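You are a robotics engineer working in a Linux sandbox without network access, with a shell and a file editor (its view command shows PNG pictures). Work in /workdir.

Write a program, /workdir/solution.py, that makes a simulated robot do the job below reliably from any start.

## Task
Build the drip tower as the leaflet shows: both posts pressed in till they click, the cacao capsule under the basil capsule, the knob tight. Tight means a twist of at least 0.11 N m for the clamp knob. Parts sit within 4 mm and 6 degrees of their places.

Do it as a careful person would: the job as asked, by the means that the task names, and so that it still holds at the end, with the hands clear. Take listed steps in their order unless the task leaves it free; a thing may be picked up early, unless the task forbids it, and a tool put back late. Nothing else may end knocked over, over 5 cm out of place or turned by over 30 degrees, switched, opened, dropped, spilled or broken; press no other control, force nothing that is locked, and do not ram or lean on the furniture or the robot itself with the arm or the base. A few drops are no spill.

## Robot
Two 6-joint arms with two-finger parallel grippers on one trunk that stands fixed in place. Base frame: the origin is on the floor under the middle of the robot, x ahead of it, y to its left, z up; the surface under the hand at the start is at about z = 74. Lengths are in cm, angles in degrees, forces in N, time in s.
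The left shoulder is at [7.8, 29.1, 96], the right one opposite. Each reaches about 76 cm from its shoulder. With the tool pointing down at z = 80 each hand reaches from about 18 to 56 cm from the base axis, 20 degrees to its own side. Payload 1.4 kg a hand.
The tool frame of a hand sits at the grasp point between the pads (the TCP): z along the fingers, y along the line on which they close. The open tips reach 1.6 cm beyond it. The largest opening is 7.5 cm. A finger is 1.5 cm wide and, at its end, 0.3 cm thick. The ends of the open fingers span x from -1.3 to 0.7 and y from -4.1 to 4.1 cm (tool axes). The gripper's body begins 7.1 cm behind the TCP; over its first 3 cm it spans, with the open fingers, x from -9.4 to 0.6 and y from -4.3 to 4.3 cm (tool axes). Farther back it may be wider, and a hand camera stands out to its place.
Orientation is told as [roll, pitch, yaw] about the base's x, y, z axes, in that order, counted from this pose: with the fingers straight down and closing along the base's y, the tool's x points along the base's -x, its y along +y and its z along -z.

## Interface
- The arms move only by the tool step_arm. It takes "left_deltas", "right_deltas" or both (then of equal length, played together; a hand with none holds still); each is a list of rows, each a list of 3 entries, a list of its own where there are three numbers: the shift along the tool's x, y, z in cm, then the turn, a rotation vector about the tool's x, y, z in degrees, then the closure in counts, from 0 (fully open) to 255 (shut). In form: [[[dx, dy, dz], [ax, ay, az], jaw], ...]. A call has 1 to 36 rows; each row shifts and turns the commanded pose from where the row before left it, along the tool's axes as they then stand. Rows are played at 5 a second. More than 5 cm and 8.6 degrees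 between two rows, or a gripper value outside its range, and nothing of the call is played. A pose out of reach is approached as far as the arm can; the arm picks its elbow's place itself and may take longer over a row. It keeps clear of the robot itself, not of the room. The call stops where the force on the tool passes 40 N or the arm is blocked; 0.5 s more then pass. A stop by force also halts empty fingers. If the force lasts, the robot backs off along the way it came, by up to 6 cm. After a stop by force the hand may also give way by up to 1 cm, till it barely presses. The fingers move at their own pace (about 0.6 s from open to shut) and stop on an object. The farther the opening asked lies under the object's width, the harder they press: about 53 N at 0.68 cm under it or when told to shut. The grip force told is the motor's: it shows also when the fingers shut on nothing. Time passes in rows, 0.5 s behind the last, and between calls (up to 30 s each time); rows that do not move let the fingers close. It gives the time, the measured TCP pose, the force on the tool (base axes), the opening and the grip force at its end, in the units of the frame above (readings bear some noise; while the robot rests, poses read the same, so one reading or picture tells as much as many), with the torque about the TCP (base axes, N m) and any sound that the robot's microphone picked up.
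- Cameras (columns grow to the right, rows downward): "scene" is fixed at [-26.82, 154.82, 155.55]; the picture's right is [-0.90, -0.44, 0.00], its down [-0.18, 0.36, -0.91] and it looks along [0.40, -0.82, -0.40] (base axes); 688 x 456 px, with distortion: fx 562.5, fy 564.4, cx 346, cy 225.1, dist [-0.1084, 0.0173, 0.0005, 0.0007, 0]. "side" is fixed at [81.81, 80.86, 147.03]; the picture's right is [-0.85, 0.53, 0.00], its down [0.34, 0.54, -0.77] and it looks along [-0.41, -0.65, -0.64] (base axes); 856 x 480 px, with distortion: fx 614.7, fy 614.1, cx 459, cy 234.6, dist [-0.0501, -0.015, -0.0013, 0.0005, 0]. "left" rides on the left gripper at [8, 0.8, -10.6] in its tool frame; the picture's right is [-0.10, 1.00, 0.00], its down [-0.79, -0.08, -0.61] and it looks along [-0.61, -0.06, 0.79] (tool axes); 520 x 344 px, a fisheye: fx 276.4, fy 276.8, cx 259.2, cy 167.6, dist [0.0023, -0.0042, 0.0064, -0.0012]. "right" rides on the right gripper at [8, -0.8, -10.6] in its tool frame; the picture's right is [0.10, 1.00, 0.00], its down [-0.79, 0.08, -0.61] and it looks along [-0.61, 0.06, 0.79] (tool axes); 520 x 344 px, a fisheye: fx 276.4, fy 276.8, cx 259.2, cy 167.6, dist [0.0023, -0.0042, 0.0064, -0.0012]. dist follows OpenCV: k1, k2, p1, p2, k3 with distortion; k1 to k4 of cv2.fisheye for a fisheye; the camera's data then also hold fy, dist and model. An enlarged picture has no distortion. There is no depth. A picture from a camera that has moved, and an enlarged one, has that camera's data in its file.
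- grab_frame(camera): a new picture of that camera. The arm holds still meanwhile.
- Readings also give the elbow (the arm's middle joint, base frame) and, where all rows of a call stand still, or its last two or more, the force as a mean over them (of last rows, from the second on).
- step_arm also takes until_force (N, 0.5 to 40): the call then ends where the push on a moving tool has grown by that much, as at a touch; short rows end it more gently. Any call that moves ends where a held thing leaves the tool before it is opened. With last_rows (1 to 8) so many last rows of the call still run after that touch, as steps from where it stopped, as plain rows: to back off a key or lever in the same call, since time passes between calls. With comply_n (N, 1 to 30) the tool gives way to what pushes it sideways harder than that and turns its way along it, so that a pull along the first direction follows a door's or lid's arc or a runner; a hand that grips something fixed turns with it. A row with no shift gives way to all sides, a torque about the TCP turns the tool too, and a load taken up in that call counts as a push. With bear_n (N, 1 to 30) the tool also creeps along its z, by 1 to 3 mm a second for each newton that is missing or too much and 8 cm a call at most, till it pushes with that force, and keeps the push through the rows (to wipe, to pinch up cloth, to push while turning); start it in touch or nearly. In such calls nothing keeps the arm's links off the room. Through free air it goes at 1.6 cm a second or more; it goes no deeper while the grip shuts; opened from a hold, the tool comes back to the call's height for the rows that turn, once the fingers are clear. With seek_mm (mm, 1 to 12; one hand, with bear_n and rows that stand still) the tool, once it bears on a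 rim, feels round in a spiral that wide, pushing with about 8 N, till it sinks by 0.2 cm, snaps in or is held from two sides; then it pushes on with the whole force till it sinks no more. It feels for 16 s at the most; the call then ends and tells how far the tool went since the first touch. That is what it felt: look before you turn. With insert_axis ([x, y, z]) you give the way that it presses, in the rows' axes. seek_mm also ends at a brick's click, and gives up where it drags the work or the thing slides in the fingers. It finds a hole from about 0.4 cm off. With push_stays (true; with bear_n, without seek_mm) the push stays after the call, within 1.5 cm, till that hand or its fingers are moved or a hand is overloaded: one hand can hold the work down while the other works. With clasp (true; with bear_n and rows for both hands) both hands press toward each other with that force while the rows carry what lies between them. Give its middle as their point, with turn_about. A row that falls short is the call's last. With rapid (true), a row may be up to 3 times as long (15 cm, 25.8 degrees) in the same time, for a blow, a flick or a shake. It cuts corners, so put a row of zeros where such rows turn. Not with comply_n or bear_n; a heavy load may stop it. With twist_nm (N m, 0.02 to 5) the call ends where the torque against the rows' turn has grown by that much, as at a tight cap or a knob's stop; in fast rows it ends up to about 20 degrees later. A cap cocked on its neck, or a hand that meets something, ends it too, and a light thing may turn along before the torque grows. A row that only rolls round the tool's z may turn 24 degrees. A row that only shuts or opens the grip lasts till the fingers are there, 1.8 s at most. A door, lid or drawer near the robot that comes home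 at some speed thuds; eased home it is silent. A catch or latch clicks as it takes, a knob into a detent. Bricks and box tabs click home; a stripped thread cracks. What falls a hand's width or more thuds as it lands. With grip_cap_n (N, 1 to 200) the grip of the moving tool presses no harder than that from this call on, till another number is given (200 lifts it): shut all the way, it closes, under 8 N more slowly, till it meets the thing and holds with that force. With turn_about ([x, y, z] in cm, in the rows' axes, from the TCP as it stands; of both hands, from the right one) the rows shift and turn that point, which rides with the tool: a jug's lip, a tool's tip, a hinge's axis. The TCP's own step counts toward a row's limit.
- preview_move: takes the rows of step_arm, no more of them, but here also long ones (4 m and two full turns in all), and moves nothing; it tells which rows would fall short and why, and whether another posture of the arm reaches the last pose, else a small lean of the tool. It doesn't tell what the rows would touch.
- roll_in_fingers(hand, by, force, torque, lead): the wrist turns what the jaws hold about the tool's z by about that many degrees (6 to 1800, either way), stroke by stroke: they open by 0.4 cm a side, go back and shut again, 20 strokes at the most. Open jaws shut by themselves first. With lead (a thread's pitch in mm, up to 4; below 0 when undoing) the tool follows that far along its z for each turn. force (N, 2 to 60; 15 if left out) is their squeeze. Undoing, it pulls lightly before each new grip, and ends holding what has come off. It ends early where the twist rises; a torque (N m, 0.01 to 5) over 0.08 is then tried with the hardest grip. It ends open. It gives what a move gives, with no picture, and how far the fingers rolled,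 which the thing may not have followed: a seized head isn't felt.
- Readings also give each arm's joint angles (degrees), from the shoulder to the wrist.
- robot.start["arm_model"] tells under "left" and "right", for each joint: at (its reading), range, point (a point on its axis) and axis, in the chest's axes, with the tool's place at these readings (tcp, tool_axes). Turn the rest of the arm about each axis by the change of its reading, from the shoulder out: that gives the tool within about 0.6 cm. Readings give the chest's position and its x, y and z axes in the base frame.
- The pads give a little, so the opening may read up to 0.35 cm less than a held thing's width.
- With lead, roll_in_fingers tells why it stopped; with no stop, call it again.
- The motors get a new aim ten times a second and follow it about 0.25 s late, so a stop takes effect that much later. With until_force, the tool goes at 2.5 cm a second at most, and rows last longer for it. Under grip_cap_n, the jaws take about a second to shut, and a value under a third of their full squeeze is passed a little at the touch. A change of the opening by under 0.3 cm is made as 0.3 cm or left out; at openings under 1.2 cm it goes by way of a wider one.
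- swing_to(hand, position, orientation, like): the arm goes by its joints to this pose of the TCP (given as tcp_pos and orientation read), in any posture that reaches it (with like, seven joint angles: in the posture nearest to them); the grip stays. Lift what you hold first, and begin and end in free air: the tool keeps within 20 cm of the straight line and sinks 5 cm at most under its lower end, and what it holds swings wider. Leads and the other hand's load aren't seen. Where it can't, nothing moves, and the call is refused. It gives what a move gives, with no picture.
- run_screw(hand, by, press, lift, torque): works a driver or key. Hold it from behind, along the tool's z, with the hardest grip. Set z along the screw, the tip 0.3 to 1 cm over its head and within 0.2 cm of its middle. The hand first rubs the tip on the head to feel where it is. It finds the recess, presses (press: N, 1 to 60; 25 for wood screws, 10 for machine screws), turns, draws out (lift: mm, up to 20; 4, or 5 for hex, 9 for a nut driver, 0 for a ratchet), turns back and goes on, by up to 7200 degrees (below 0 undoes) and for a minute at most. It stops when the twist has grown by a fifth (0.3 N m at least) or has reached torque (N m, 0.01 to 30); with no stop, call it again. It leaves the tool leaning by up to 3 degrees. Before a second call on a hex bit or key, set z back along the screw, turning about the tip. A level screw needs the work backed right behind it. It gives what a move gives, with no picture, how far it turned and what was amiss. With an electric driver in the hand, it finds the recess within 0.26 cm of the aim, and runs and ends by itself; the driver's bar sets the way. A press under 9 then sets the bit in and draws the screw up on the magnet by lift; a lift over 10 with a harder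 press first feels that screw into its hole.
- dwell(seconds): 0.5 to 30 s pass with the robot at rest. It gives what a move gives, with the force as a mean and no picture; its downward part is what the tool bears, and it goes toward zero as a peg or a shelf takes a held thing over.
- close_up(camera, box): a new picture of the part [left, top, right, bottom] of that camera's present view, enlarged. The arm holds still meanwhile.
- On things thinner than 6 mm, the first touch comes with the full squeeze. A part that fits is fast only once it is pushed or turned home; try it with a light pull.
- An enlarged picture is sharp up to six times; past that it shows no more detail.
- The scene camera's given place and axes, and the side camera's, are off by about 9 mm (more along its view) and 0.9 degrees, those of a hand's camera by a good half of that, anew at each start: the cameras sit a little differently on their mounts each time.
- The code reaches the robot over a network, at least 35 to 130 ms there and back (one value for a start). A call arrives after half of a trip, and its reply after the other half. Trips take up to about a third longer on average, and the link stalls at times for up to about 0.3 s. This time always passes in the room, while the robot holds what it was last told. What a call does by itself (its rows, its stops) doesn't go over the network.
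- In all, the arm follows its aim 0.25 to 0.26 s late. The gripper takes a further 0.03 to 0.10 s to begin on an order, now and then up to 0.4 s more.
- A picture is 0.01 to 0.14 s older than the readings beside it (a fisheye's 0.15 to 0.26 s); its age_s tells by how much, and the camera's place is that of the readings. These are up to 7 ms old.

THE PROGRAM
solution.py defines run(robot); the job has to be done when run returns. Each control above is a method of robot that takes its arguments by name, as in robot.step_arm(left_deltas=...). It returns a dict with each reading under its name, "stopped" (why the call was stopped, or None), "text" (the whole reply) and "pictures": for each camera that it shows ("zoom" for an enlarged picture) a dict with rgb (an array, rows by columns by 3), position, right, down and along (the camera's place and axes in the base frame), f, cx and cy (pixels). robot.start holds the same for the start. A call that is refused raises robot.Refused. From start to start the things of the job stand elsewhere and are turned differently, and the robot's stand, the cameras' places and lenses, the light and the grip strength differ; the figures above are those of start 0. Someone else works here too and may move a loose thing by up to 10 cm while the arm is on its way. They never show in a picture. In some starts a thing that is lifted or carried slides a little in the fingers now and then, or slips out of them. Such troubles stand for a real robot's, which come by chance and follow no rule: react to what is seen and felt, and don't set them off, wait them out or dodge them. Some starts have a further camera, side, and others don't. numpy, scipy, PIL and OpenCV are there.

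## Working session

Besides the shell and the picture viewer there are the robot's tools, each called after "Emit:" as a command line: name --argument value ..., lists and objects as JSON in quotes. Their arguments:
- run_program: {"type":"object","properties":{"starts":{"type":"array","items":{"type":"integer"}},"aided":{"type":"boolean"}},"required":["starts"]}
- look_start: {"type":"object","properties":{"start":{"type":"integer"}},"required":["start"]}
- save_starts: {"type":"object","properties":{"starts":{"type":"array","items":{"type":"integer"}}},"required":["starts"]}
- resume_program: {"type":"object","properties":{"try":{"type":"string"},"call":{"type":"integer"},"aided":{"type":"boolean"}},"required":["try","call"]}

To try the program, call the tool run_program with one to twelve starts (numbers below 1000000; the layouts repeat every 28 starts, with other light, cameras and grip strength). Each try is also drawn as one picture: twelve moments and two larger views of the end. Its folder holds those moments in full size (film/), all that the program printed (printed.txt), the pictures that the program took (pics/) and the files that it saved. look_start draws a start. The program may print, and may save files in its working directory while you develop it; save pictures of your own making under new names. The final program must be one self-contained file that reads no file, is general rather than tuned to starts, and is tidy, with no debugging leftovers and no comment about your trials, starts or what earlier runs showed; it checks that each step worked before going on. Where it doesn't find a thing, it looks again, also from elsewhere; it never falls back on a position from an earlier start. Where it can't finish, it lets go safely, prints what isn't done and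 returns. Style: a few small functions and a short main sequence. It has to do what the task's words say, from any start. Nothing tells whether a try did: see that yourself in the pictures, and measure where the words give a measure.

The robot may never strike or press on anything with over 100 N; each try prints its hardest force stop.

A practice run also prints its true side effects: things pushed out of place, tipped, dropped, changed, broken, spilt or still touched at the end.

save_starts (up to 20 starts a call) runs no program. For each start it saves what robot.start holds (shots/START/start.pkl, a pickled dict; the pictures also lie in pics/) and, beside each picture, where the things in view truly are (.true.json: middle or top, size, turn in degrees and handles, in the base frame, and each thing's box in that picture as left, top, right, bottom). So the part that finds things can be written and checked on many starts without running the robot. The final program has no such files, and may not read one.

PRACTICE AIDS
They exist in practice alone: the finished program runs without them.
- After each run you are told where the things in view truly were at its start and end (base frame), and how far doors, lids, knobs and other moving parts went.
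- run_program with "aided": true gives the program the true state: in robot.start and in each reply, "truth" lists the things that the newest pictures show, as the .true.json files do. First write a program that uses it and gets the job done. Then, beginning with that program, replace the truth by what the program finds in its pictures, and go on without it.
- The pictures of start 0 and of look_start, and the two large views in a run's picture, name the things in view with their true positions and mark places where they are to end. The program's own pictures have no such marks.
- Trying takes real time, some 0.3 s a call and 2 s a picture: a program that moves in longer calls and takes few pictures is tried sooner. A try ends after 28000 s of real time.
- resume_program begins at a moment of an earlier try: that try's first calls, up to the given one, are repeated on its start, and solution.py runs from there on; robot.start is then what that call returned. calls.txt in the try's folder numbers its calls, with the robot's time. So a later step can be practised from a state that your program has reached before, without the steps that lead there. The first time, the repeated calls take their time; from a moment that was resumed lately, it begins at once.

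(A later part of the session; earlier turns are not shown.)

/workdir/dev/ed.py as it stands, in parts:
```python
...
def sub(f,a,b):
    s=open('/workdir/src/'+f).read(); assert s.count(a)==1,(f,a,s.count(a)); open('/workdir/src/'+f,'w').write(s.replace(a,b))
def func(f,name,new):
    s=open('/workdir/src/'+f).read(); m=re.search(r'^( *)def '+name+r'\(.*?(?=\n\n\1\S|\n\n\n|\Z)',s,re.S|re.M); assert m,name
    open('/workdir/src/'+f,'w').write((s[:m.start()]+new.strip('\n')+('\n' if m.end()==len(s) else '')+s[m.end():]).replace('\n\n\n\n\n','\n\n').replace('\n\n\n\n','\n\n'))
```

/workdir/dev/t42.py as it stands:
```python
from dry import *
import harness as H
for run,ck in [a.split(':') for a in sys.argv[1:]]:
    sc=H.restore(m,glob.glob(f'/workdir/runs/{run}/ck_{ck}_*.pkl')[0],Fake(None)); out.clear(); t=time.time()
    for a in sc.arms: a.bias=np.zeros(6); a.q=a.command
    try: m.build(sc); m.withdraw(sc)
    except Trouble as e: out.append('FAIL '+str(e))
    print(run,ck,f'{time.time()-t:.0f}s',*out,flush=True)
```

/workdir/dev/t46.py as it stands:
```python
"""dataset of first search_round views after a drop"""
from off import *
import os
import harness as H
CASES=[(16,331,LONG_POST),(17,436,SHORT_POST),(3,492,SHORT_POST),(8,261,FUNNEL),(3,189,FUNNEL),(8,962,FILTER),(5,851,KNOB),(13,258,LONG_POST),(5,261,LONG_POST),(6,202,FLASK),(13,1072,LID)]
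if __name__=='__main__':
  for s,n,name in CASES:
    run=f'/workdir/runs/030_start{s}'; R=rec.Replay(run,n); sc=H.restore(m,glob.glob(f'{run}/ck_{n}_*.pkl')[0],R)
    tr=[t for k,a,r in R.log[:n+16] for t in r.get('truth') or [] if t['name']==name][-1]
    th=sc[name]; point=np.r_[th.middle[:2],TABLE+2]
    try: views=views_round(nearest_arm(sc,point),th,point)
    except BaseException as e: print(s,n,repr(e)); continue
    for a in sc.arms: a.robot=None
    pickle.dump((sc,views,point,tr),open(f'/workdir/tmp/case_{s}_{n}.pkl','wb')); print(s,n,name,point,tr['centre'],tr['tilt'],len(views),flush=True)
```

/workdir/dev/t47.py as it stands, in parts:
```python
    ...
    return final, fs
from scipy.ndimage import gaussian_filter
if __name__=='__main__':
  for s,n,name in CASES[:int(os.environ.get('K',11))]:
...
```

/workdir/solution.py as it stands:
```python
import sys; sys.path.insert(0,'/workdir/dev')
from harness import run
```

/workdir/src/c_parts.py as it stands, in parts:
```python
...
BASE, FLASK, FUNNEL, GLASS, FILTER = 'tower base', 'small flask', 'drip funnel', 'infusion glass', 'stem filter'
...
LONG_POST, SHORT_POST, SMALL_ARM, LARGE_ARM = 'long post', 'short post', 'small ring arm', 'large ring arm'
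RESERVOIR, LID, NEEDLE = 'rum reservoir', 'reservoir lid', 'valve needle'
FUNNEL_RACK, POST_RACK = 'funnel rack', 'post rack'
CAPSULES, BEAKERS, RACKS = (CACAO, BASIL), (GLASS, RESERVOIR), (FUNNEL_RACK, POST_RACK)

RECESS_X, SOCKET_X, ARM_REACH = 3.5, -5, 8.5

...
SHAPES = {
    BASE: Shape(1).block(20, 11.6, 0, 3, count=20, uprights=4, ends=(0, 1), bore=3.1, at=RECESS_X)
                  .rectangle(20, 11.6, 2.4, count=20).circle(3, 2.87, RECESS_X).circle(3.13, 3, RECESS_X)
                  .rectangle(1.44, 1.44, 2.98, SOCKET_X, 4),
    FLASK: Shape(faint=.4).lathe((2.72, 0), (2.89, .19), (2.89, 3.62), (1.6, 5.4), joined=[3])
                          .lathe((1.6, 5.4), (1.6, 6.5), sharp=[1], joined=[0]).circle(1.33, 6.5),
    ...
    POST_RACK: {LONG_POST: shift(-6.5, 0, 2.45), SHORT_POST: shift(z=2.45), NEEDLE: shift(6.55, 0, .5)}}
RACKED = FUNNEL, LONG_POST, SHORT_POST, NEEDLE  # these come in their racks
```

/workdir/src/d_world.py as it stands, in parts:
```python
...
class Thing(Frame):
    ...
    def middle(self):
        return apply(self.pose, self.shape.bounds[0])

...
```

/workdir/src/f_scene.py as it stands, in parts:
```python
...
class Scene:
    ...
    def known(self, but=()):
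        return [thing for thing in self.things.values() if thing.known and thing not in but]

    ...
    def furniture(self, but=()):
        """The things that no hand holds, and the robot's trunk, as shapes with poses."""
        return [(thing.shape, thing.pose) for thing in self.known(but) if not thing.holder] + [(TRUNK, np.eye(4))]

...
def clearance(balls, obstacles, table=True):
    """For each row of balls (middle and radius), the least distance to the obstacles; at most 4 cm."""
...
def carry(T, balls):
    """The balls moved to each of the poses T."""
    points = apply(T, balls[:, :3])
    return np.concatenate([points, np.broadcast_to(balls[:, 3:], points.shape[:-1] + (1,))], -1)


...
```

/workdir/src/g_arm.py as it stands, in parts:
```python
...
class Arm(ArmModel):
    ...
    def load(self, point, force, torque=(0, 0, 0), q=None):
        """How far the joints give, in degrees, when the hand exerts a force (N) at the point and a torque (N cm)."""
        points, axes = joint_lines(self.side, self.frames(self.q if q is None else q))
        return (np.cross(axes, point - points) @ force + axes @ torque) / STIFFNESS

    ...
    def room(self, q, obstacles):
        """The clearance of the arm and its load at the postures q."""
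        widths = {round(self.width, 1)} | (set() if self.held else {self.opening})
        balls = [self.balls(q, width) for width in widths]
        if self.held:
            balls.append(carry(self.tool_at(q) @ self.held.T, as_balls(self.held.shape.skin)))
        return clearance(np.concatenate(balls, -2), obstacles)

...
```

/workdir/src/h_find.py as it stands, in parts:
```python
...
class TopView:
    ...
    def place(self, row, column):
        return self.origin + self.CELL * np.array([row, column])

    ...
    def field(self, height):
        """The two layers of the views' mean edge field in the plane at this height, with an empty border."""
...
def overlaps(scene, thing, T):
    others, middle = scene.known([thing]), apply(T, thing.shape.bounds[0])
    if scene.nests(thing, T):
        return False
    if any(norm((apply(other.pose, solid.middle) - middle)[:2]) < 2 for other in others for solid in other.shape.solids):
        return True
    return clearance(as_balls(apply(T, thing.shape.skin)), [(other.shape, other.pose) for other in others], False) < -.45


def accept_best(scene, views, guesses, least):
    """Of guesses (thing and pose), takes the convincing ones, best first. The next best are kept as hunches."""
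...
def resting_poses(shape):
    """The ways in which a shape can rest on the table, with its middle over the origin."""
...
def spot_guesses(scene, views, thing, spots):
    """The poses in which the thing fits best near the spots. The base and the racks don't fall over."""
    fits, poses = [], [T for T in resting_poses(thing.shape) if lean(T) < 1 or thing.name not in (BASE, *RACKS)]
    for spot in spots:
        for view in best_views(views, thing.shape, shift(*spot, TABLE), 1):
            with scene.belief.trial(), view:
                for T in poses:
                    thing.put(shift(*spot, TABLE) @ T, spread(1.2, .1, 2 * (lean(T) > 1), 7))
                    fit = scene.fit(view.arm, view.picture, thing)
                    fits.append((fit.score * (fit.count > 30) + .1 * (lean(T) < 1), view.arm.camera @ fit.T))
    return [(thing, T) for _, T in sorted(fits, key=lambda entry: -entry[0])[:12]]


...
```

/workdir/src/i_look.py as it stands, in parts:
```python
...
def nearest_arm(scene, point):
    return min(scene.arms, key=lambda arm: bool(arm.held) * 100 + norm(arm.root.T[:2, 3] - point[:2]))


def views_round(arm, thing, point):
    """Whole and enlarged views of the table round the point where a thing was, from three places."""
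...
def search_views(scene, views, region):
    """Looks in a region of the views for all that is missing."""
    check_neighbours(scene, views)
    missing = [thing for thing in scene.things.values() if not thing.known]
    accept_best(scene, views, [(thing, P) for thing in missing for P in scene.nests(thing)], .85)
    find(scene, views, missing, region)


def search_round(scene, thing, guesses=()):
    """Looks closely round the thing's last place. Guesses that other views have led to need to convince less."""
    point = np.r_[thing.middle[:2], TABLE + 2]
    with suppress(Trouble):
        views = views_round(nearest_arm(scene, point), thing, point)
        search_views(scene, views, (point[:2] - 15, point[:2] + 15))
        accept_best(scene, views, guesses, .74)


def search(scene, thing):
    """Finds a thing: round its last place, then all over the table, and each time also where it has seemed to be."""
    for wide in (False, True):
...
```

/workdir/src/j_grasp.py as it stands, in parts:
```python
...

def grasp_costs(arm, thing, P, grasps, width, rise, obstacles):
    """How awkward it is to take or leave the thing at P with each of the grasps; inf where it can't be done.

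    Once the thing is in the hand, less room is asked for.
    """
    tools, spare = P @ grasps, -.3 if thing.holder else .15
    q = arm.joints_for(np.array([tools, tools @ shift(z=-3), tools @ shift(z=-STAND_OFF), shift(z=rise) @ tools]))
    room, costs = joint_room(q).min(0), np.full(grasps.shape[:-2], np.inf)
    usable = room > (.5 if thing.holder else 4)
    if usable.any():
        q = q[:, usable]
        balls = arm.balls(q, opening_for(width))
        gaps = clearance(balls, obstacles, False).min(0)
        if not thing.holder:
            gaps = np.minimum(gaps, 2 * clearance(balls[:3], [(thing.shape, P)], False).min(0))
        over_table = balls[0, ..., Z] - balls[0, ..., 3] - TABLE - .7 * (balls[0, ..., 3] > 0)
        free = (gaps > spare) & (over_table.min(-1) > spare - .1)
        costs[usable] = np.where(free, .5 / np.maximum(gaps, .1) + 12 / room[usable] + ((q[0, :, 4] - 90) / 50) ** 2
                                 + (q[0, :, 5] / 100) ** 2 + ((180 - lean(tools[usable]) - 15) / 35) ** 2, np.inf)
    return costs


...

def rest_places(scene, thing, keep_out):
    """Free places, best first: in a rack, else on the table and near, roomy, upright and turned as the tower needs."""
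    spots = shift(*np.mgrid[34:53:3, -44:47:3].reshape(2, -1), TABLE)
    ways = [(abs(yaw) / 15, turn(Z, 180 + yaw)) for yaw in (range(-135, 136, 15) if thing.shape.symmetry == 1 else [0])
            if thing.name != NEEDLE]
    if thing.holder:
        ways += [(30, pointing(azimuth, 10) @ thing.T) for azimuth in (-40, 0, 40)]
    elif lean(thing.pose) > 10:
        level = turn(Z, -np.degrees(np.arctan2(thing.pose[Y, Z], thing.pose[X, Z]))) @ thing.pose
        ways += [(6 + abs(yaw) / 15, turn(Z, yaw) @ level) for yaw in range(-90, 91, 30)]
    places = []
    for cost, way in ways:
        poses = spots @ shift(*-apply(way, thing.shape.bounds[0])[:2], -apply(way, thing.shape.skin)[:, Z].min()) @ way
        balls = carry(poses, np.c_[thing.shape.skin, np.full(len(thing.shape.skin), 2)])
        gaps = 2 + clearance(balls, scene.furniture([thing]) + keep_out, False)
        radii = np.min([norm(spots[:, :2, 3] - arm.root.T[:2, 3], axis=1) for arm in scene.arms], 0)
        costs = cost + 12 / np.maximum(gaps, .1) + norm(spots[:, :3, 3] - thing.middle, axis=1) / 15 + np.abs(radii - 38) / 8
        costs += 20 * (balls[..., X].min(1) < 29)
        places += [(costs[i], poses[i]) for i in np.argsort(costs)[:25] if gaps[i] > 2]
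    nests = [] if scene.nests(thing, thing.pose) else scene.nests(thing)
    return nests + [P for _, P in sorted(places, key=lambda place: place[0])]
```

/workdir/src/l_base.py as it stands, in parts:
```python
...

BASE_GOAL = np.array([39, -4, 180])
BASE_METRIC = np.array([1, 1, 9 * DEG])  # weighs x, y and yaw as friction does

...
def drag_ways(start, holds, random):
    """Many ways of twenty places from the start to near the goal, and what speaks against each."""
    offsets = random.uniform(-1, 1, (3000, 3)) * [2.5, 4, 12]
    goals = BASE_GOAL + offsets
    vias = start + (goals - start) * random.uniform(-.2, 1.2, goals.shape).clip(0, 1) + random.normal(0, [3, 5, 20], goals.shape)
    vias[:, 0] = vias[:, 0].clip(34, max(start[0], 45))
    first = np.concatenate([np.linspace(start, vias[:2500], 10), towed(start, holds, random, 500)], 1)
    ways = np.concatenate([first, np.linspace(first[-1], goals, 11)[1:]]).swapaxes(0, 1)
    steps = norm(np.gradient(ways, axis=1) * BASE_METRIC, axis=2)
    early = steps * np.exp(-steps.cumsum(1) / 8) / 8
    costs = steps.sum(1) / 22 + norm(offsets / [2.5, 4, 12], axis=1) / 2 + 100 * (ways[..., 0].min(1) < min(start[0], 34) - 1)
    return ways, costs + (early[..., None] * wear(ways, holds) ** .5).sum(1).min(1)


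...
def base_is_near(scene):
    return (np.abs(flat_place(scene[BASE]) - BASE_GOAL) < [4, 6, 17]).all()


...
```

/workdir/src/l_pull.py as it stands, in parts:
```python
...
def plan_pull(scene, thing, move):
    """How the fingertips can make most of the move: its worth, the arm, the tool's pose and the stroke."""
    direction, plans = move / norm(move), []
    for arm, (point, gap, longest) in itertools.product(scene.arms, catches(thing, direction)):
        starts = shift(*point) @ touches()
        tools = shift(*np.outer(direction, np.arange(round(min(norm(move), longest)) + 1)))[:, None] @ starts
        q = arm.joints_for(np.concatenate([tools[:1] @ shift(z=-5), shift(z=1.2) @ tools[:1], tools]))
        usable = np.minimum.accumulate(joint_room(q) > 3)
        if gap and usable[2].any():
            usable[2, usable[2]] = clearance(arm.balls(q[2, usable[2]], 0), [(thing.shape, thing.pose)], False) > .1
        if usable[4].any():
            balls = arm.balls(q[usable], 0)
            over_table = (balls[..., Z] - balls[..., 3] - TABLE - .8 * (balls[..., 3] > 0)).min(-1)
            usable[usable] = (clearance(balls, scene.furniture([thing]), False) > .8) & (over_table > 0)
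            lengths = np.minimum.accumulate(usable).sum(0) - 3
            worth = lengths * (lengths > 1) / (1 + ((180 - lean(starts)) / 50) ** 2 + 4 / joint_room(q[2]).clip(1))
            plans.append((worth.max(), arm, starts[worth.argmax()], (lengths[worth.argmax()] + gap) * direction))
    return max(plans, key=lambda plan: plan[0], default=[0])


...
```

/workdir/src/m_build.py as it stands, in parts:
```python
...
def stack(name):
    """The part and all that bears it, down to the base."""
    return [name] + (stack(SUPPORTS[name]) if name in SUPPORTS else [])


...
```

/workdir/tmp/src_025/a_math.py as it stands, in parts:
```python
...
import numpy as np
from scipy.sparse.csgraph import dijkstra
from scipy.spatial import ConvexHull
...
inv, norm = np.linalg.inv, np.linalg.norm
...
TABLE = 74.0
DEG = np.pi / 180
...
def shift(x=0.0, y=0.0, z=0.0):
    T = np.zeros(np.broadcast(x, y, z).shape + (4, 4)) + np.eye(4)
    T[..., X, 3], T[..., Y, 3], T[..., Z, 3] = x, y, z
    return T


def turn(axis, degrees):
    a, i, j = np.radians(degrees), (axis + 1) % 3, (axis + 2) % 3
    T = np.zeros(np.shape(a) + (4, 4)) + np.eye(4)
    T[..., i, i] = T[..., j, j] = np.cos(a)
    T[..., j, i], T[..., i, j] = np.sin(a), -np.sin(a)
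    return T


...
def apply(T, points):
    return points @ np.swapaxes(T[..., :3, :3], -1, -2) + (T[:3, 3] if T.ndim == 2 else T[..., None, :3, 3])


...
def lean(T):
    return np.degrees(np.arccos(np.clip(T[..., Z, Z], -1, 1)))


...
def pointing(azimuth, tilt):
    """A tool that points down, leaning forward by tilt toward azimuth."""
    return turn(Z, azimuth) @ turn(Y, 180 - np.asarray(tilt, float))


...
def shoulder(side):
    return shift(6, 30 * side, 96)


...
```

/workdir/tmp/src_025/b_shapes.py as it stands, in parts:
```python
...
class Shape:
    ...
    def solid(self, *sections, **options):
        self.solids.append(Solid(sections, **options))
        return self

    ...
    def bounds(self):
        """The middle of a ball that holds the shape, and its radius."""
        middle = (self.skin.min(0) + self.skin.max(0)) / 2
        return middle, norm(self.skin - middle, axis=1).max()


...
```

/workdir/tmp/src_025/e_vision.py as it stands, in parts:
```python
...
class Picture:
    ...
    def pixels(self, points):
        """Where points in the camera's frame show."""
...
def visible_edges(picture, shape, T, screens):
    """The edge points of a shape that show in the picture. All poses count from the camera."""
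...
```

```bash
cd /workdir/dev; export OMP_NUM_THREADS=1 OPENBLAS_NUM_THREADS=1; cat > ../src/h_propped.py <<'E'


# ---------------------------------------------------------------- finding a part that leans on another thing or lies on it

class Relief(TopView):
    """How high the low things reach, and the edges round and over them that are not their own."""
    LAYER = .25

    def __init__(self, scene, views, region):
        blocks = [thing for thing in scene.known() if thing.name in BLOCKS]
        super().__init__(views, region, scene.known(blocks))
        for (picture, camera, free), block in itertools.product(self.sources, blocks):
            T = inv(camera) @ block.pose
            points, directions = visible_edges(picture, block.shape, T, [(block.shape, T, -.03)])
            ends = [picture.pixels(apply(T, points + length * directions)) for length in (-.7, .7)]
            cv2.polylines(free, list(np.stack(ends, 1).round().astype(np.int32)), False, 0, 5)
        self.edges = np.array([self.field(height) for height in np.arange(0, 10, self.LAYER)])
        self.ground = np.zeros(self.edges.shape[2:])
        solids = [apply(thing.pose, solid.vertices) for thing in scene.known() for solid in thing.shape.solids]
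        for points in sorted(solids, key=lambda points: points[:, Z].max()):
            if (height := points[:, Z].max() - TABLE) < 5:
                cv2.fillConvexPoly(self.ground, cv2.convexHull(self.cell(points)[::-1].T.copy()), height)

    def cell(self, points):
        cells = ((points[..., :2] - self.origin) / self.CELL + self.BORDER).round()
        return np.moveaxis(cells.clip(0, self.cells + 2 * self.BORDER - 1).astype(np.int32), -1, 0)

    def settle(self, shape, poses):
        """The poses raised or lowered till the shape touches what is under it."""
        skin = apply(poses, shape.skin)
        return shift(z=(TABLE + self.ground[tuple(self.cell(skin))] - skin[..., Z]).max(1)) @ poses

    def scores(self, shape, poses, edges):
        """How well the shape's edges show at each of the poses."""
        stride = 1 + len(shape.points) // 70
        points = apply(poses, shape.points[::stride])
        x, y, _ = np.moveaxis(poses[:, :3, :3] @ shape.directions[::stride].T, 1, 0)
        (i, j), k = self.cell(points), ((points[..., Z] - TABLE) / self.LAYER).round().astype(int).clip(0, len(edges) - 1)
        return (edges[k, 0, i, j] * (x * x - y * y) - edges[k, 1, i, j] * 2 * x * y).mean(1)


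def scatter(shape, poses, random, scale):
    """The poses shifted and tumbled about the shape's middle."""
    moves = shift(*random.normal(0, 1.5 * scale, (3, len(poses))))
    moves[:, :3, :3] = Rotation.from_rotvec(random.normal(0, 20 * DEG * scale, (len(poses), 3))).as_matrix()
    return poses @ shift(*shape.bounds[0]) @ moves @ shift(*-shape.bounds[0])


def propped_guesses(scene, views, thing, region):
    """Strews the part over the region, and then ever closer round the poses in which it shows best."""
    relief = Relief(scene, [view for view in views if view.picture.fisheye is not None], region)
    shape, random, rests = thing.shape, np.random.default_rng(0), np.array(list(resting_poses(thing.shape)))
    poses = shift(*random.uniform(*region, (100000, 2)).T) @ random.choice(rests, 100000)
    for scale, apart in (1, 1.5), (.5, 1.5), (.3, 1.5), (.15, 1.5), (.1, 2.5):
        edges = gaussian_filter(relief.edges, scale * np.array([2.5, 0, 3, 3]))
        batches = [relief.settle(shape, scatter(shape, batch, random, scale)) for batch in np.array_split(poses, 20)]
        ranked = np.vstack(batches)[np.argsort(-np.hstack([relief.scores(shape, batch, edges) for batch in batches]))]
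        keys = np.c_[apply(ranked, shape.bounds[0][None])[:, 0, :2], 3.2 * ranked[:, :3, Z]] / apart
        best = ranked[np.sort(np.unique(keys.round(), axis=0, return_index=True)[1])]
        poses = np.repeat(best[:400], 50, 0)
    return [(thing, T) for T in best[:60]]
E
python - <<'E'
from ed import *
sub('a_math.py',"from scipy.sparse","from scipy.ndimage import gaussian_filter\nfrom scipy.sparse")
sub('c_parts.py',"(FUNNEL_RACK, POST_RACK)\n","(FUNNEL_RACK, POST_RACK)\nBLOCKS = BASE, *RACKS  # these don't fall over\n")
sub('h_find.py',"""    if any(norm((apply(other.pose, solid.middle) - middle)[:2]) < 2 for other in others for solid in other.shape.solids):
        return True""","""    if any(norm((apply(other.pose, solid.middle) - middle)[:2]) < 2
           for other in others if other.name not in BLOCKS for solid in other.shape.solids):
        return True""")
sub('h_find.py',"near the spots. The base and the racks don't fall over.","near the spots.")
sub('h_find.py',"thing.name not in (BASE, *RACKS)]","thing.name not in BLOCKS]")
func('i_look.py','search_round','''
def search_round(scene, thing, guesses=()):
    """Looks closely round the thing's last place. Guesses that other views have led to need to convince less."""
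    point = np.r_[thing.middle[:2], TABLE + 2]
    with suppress(Trouble):
        views, region = views_round(nearest_arm(scene, point), thing, point), (point[:2] - 15, point[:2] + 15)
        search_views(scene, views, region)
        if not thing.known and thing.name not in BLOCKS:
            accept_best(scene, views, propped_guesses(scene, views, thing, region), .85)
        accept_best(scene, views, guesses, .74)
''')
sub('l_base.py',"offsets = random.uniform(-1, 1, (3000, 3)) * [2.5, 4, 12]","offsets = random.uniform(-1, 1, (3000, 3)) * BASE_LEEWAY")
sub('l_base.py',"norm(offsets / [2.5, 4, 12], axis=1)","norm(offsets / BASE_LEEWAY, axis=1)")
sub('l_base.py',"BASE_GOAL = np.array([39, -4, 180])\n","BASE_GOAL, BASE_LEEWAY = np.array([39, -4, 180]), np.array([2.5, 4, 9])\n")
sub('l_base.py',"< [4, 6, 17]).all()","< BASE_LEEWAY + 1.5 / BASE_METRIC).all()")
sub('j_grasp.py',"""        over_table = balls[0, ..., Z] - balls[0, ..., 3] - TABLE - .7 * (balls[0, ..., 3] > 0)
        free = (gaps > spare) & (over_table.min(-1) > spare - .1)
        costs[usable] = np.where(free, .5 / np.maximum(gaps, .1) + 12 / room[usable] + ((q[0, :, 4] - 90) / 50) ** 2
                                 + (q[0, :, 5] / 100) ** 2 + ((180 - lean(tools[usable]) - 15) / 35) ** 2, np.inf)""",
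"""        over = over_table(balls[0])
        strain = ((q[0, :, 4] - 90) / 50) ** 2 + (q[0, :, 5] / 100) ** 2 + ((180 - lean(tools[usable]) - 15) / 35) ** 2
        tightness = .5 / np.maximum(gaps, .1) + 12 / room[usable] + 40 * (.05 - over).clip(0)
        costs[usable] = np.where((gaps > spare) & (over > min(spare, 0) - .1), strain + tightness, np.inf)""")
sub('j_grasp.py',"def grasp_costs(","""def over_table(balls):
    \"\"\"How far the fingers are over the table; the rest of the hand is to stay 0.7 cm higher.\"\"\"
    return (balls[..., Z] - balls[..., 3] - TABLE - .7 * (balls[..., 3] > 0)).min(-1)


def grasp_costs(""")
sub('l_pull.py',"""            over_table = (balls[..., Z] - balls[..., 3] - TABLE - .8 * (balls[..., 3] > 0)).min(-1)
            usable[usable] = (clearance(balls, scene.furniture([thing]), False) > .8) & (over_table > 0)""",
"""            usable[usable] = (clearance(balls, scene.furniture([thing]), False) > .8) & (over_table(balls) > .1)""")
func('j_grasp.py','rest_places','''
def rest_ways(thing, outward):
    """How the thing may rest on spots that lie in these directions from a shoulder, and what speaks against each way.

    Best is upright and turned as the tower needs; a fallen thing may also lie across, where a hand can right it.
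    """
    yaws = [] if thing.name in SLENDER else range(-135, 136, 15) if thing.shape.symmetry == 1 else [0]
    ways = [(abs(yaw) / 15, turn(Z, 180 + yaw + 0 * outward)) for yaw in yaws]
    if thing.holder:
        return ways + [(30, pointing(outward + azimuth, 10) @ thing.T) for azimuth in (-40, 0, 40)]
    poses = [T for T in resting_poses(thing.shape) if 45 < lean(T) < 135 and T[X, Z] > 0 and abs(T[Y, Z]) < .01]
    if poses and lean(thing.pose) > 10:
        lying = min(poses, key=lambda T: apply(T, thing.shape.bounds[0])[Z])
        ways += [(6 + abs(abs(yaw) - 105) / 8, turn(Z, outward + yaw) @ lying) for yaw in range(-165, 166, 30)]
    return ways


def rest_places(scene, thing, keep_out):
    """Free places, best first: in a rack, else on the table, near and roomy."""
    x, y = np.mgrid[34:53:3, -44:47:3].reshape(2, -1)
    rays = x - shoulder(1)[X, 3], y - np.copysign(shoulder(1)[Y, 3], y)
    places, skin = [], thing.shape.skin
    for cost, way in rest_ways(thing, np.degrees(np.arctan2(*rays[::-1]))):
        middles = apply(way, thing.shape.bounds[0][None])[:, 0]
        poses = shift(x - middles[:, X], y - middles[:, Y], TABLE - apply(way[0], skin)[:, Z].min()) @ way
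        balls = carry(poses, np.c_[skin, np.full(len(skin), 2)])
        gaps = 2 + clearance(balls, scene.furniture([thing]) + keep_out, False)
        moves = np.hypot(x - thing.middle[X], y - thing.middle[Y])
        same = (moves < 5) & (np.abs(poses - thing.pose)[:, :3, Z].max(1) < .3) & (lean(thing.pose) > 10)
        costs = cost + 12 / np.maximum(gaps, .1) + moves / 15 + np.abs(np.hypot(*rays) - 38) / 8
        costs += 20 * ((balls[..., X].min(1) < 29) | same)
        places += [(costs[i], poses[i]) for i in np.argsort(costs)[:25] if gaps[i] > 2]
    nests = [] if scene.nests(thing, thing.pose) else scene.nests(thing)
    return nests + [P for _, P in sorted(places, key=lambda place: place[0])]
''')
sub('c_parts.py',"RACKED = FUNNEL, LONG_POST, SHORT_POST, NEEDLE  # these come in their racks","SLENDER = LONG_POST, SHORT_POST, NEEDLE  # these don't stand by themselves\nRACKED = FUNNEL, *SLENDER  # these come in their racks")
E
cat > t49.py <<'E'
from t46 import *
for s,n,name in CASES[:5]:
    sc,views,point,tr=pickle.load(open(f'/workdir/tmp/case_{s}_{n}.pkl','rb')); th=sc[name]; t=time.time()
    for x in sc.things.values(): x.shape=SHAPES[x.name]
    accept_best(sc,views,propped_guesses(sc,views,th,(point[:2]-15,point[:2]+15)),.85)
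    print(s,name,f'{time.time()-t:.0f}s',tr['centre'],tr['tilt'],th.known,th.middle,round(lean(th.pose)),th.hunch[0],flush=True)
    if th.known:
        for a in sc.arms: a.robot=None
        pickle.dump(sc,open(f'/workdir/runs/030_start{s}/ck_9{n:03d}_99999.pkl','wb'))
import resource; print(resource.getrusage(0).ru_maxrss//1000)
E
python t49.py; (timeout 400 python t42.py 030_start16:9331 030_start17:9436 030_start3:9492 030_start3:636 > ../tmp/a.txt 2>&1 &); timeout 400 python t42.py 030_start8:979 030_start8:9261 030_start3:9189 030_start15:196 > ../tmp/b.txt 2>&1; sleep 10; cat ../tmp/a.txt ../tmp/b.txt | cut -c1-330
```

```text
16 long post 7s [43.8, -10.9, 77.4] 106 True [ 43.51 -10.91  77.37] 106 0
17 short post 7s [61.5, -11.4, 79.9] 90 True [ 61.04 -11.84  79.95] 90 0
3 short post 7s [47.0, -10.1, 76.9] 113 True [ 45.8  -11.01  76.96] 113 0
8 drip funnel 6s [50.3, 4.3, 75.8] 19 True [49.98  4.1  75.74] 19 0
3 drip funnel 6s [41.5, 11.9, 75.8] 51 False [39.42  2.63 90.42] 6 0.5900046561724068
417
030_start16 9331 9s long:r55(7) small:r20(2) short:r30(2) glass:l30(2) filte:l20(3) cacao:l35(3) basil:r20(2) sprea:l20(2) large:r30(2) knob:l40(2) reser:l30(2) lid:l30(4) needl:r40(3)
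030_start17 9436 9s glass:l35(2) >(57,33) !!short post: the short post cannot be taken from where it is FAIL the short post could not be built in
030_start3 9492 10s short:r120(4) >(37,-45) short:r55(4) glass:l25(1) filte:l30(2) cacao:l20(2) basil:l25(2) sprea:r20(2) large:r0(4) >(45,-44) large:r30(5) knob:l45(3) reser:l30(2) lid:l30(3) needl:r40(4)
030_start8 979 17s filte:l110(7) >(44,34) filte:l110(11) >(44,31) filte:l110(11) >(44,37) filte:l110(11) >(44,31) filte:l110(12) >(44,37) filte:l110(12) >(44,31) filte:l110(14) >(44,37) filte:l110(14) >(44,31) filte:l110(15) >(44,37) filte:l110(15) >(44,31) filte:l110(17) >(44,37) filte:l110(17) >(44,31) filte:l110(18) >(44,37) 
030_start8 9261 9s funne:r35(2) long:r25(2) small:r20(2) short:r30(2) glass:l25(2) filte:l30(2) cacao:r35(3) basil:r20(2) sprea:l25(2) large:r30(3) knob:r30(2) reser:l35(2) lid:r35(3) needl:r40(3)
Traceback (most recent call last):
  File "/workdir/dev/t42.py", line 4, in <module>
    sc=H.restore(m,glob.glob(f'/workdir/runs/{run}/ck_{ck}_*.pkl')[0],Fake(None)); out.clear(); t=time.time()
                   ~~~~~~~~~~~~~~~~~~~~~~~~~~~~~~~~~~~~~~~~~~~~~~~^^^
IndexError: list index out of range
```

```bash
cd /workdir; ls; wc -l src/*.py; cat dev/cfg.json; cat dev/build.py; ls runs | tail -20
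```

```text
dev
pics
runs
shots
solution.py
src
start0
tmp
   153 src/a_math.py
   169 src/b_shapes.py
    80 src/c_parts.py
   164 src/d_world.py
   193 src/e_vision.py
   171 src/f_scene.py
   221 src/g_arm.py
   283 src/h_find.py
    61 src/h_propped.py
   118 src/i_look.py
   150 src/j_grasp.py
   163 src/k_handle.py
   156 src/l_base.py
    95 src/l_pull.py
   211 src/m_build.py
    94 src/z_main.py
  2482 total
{"truth":1,"drop":{"3":["FUNNEL","SHORT_POST","LID"],"5":["LONG_POST","FILTER","KNOB"],"6":["FLASK","BASIL","NEEDLE"],"8":["FUNNEL","FILTER","NEEDLE"],"13":["LONG_POST","KNOB","LID"],"15":["SHORT_POST","BASIL","NEEDLE"],"16":["LONG_POST","CACAO","SPREADER","NEEDLE"],"17":["FUNNEL","SHORT_POST","KNOB"],"18":["FLASK","FILTER","KNOB","LID"]}}
"""build.py [final|dev]: writes /workdir/solution.py"""
import sys,glob
if sys.argv[1]=='final':
    open('/workdir/solution.py','w').write(''.join(open(f).read() for f in sorted(glob.glob('/workdir/src/[a-z]_*.py'))))
else:
    open('/workdir/solution.py','w').write("import sys; sys.path.insert(0,'/workdir/dev')\nfrom harness import run\n")
028_start66
028_start91
029_start119
029_start30
029_start57
029_start62
029_start65
029_start67
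029_start68
029_start70
029_start75
030_start13
030_start15
030_start16
030_start17
030_start18
030_start3
030_start5
030_start6
030_start8
```

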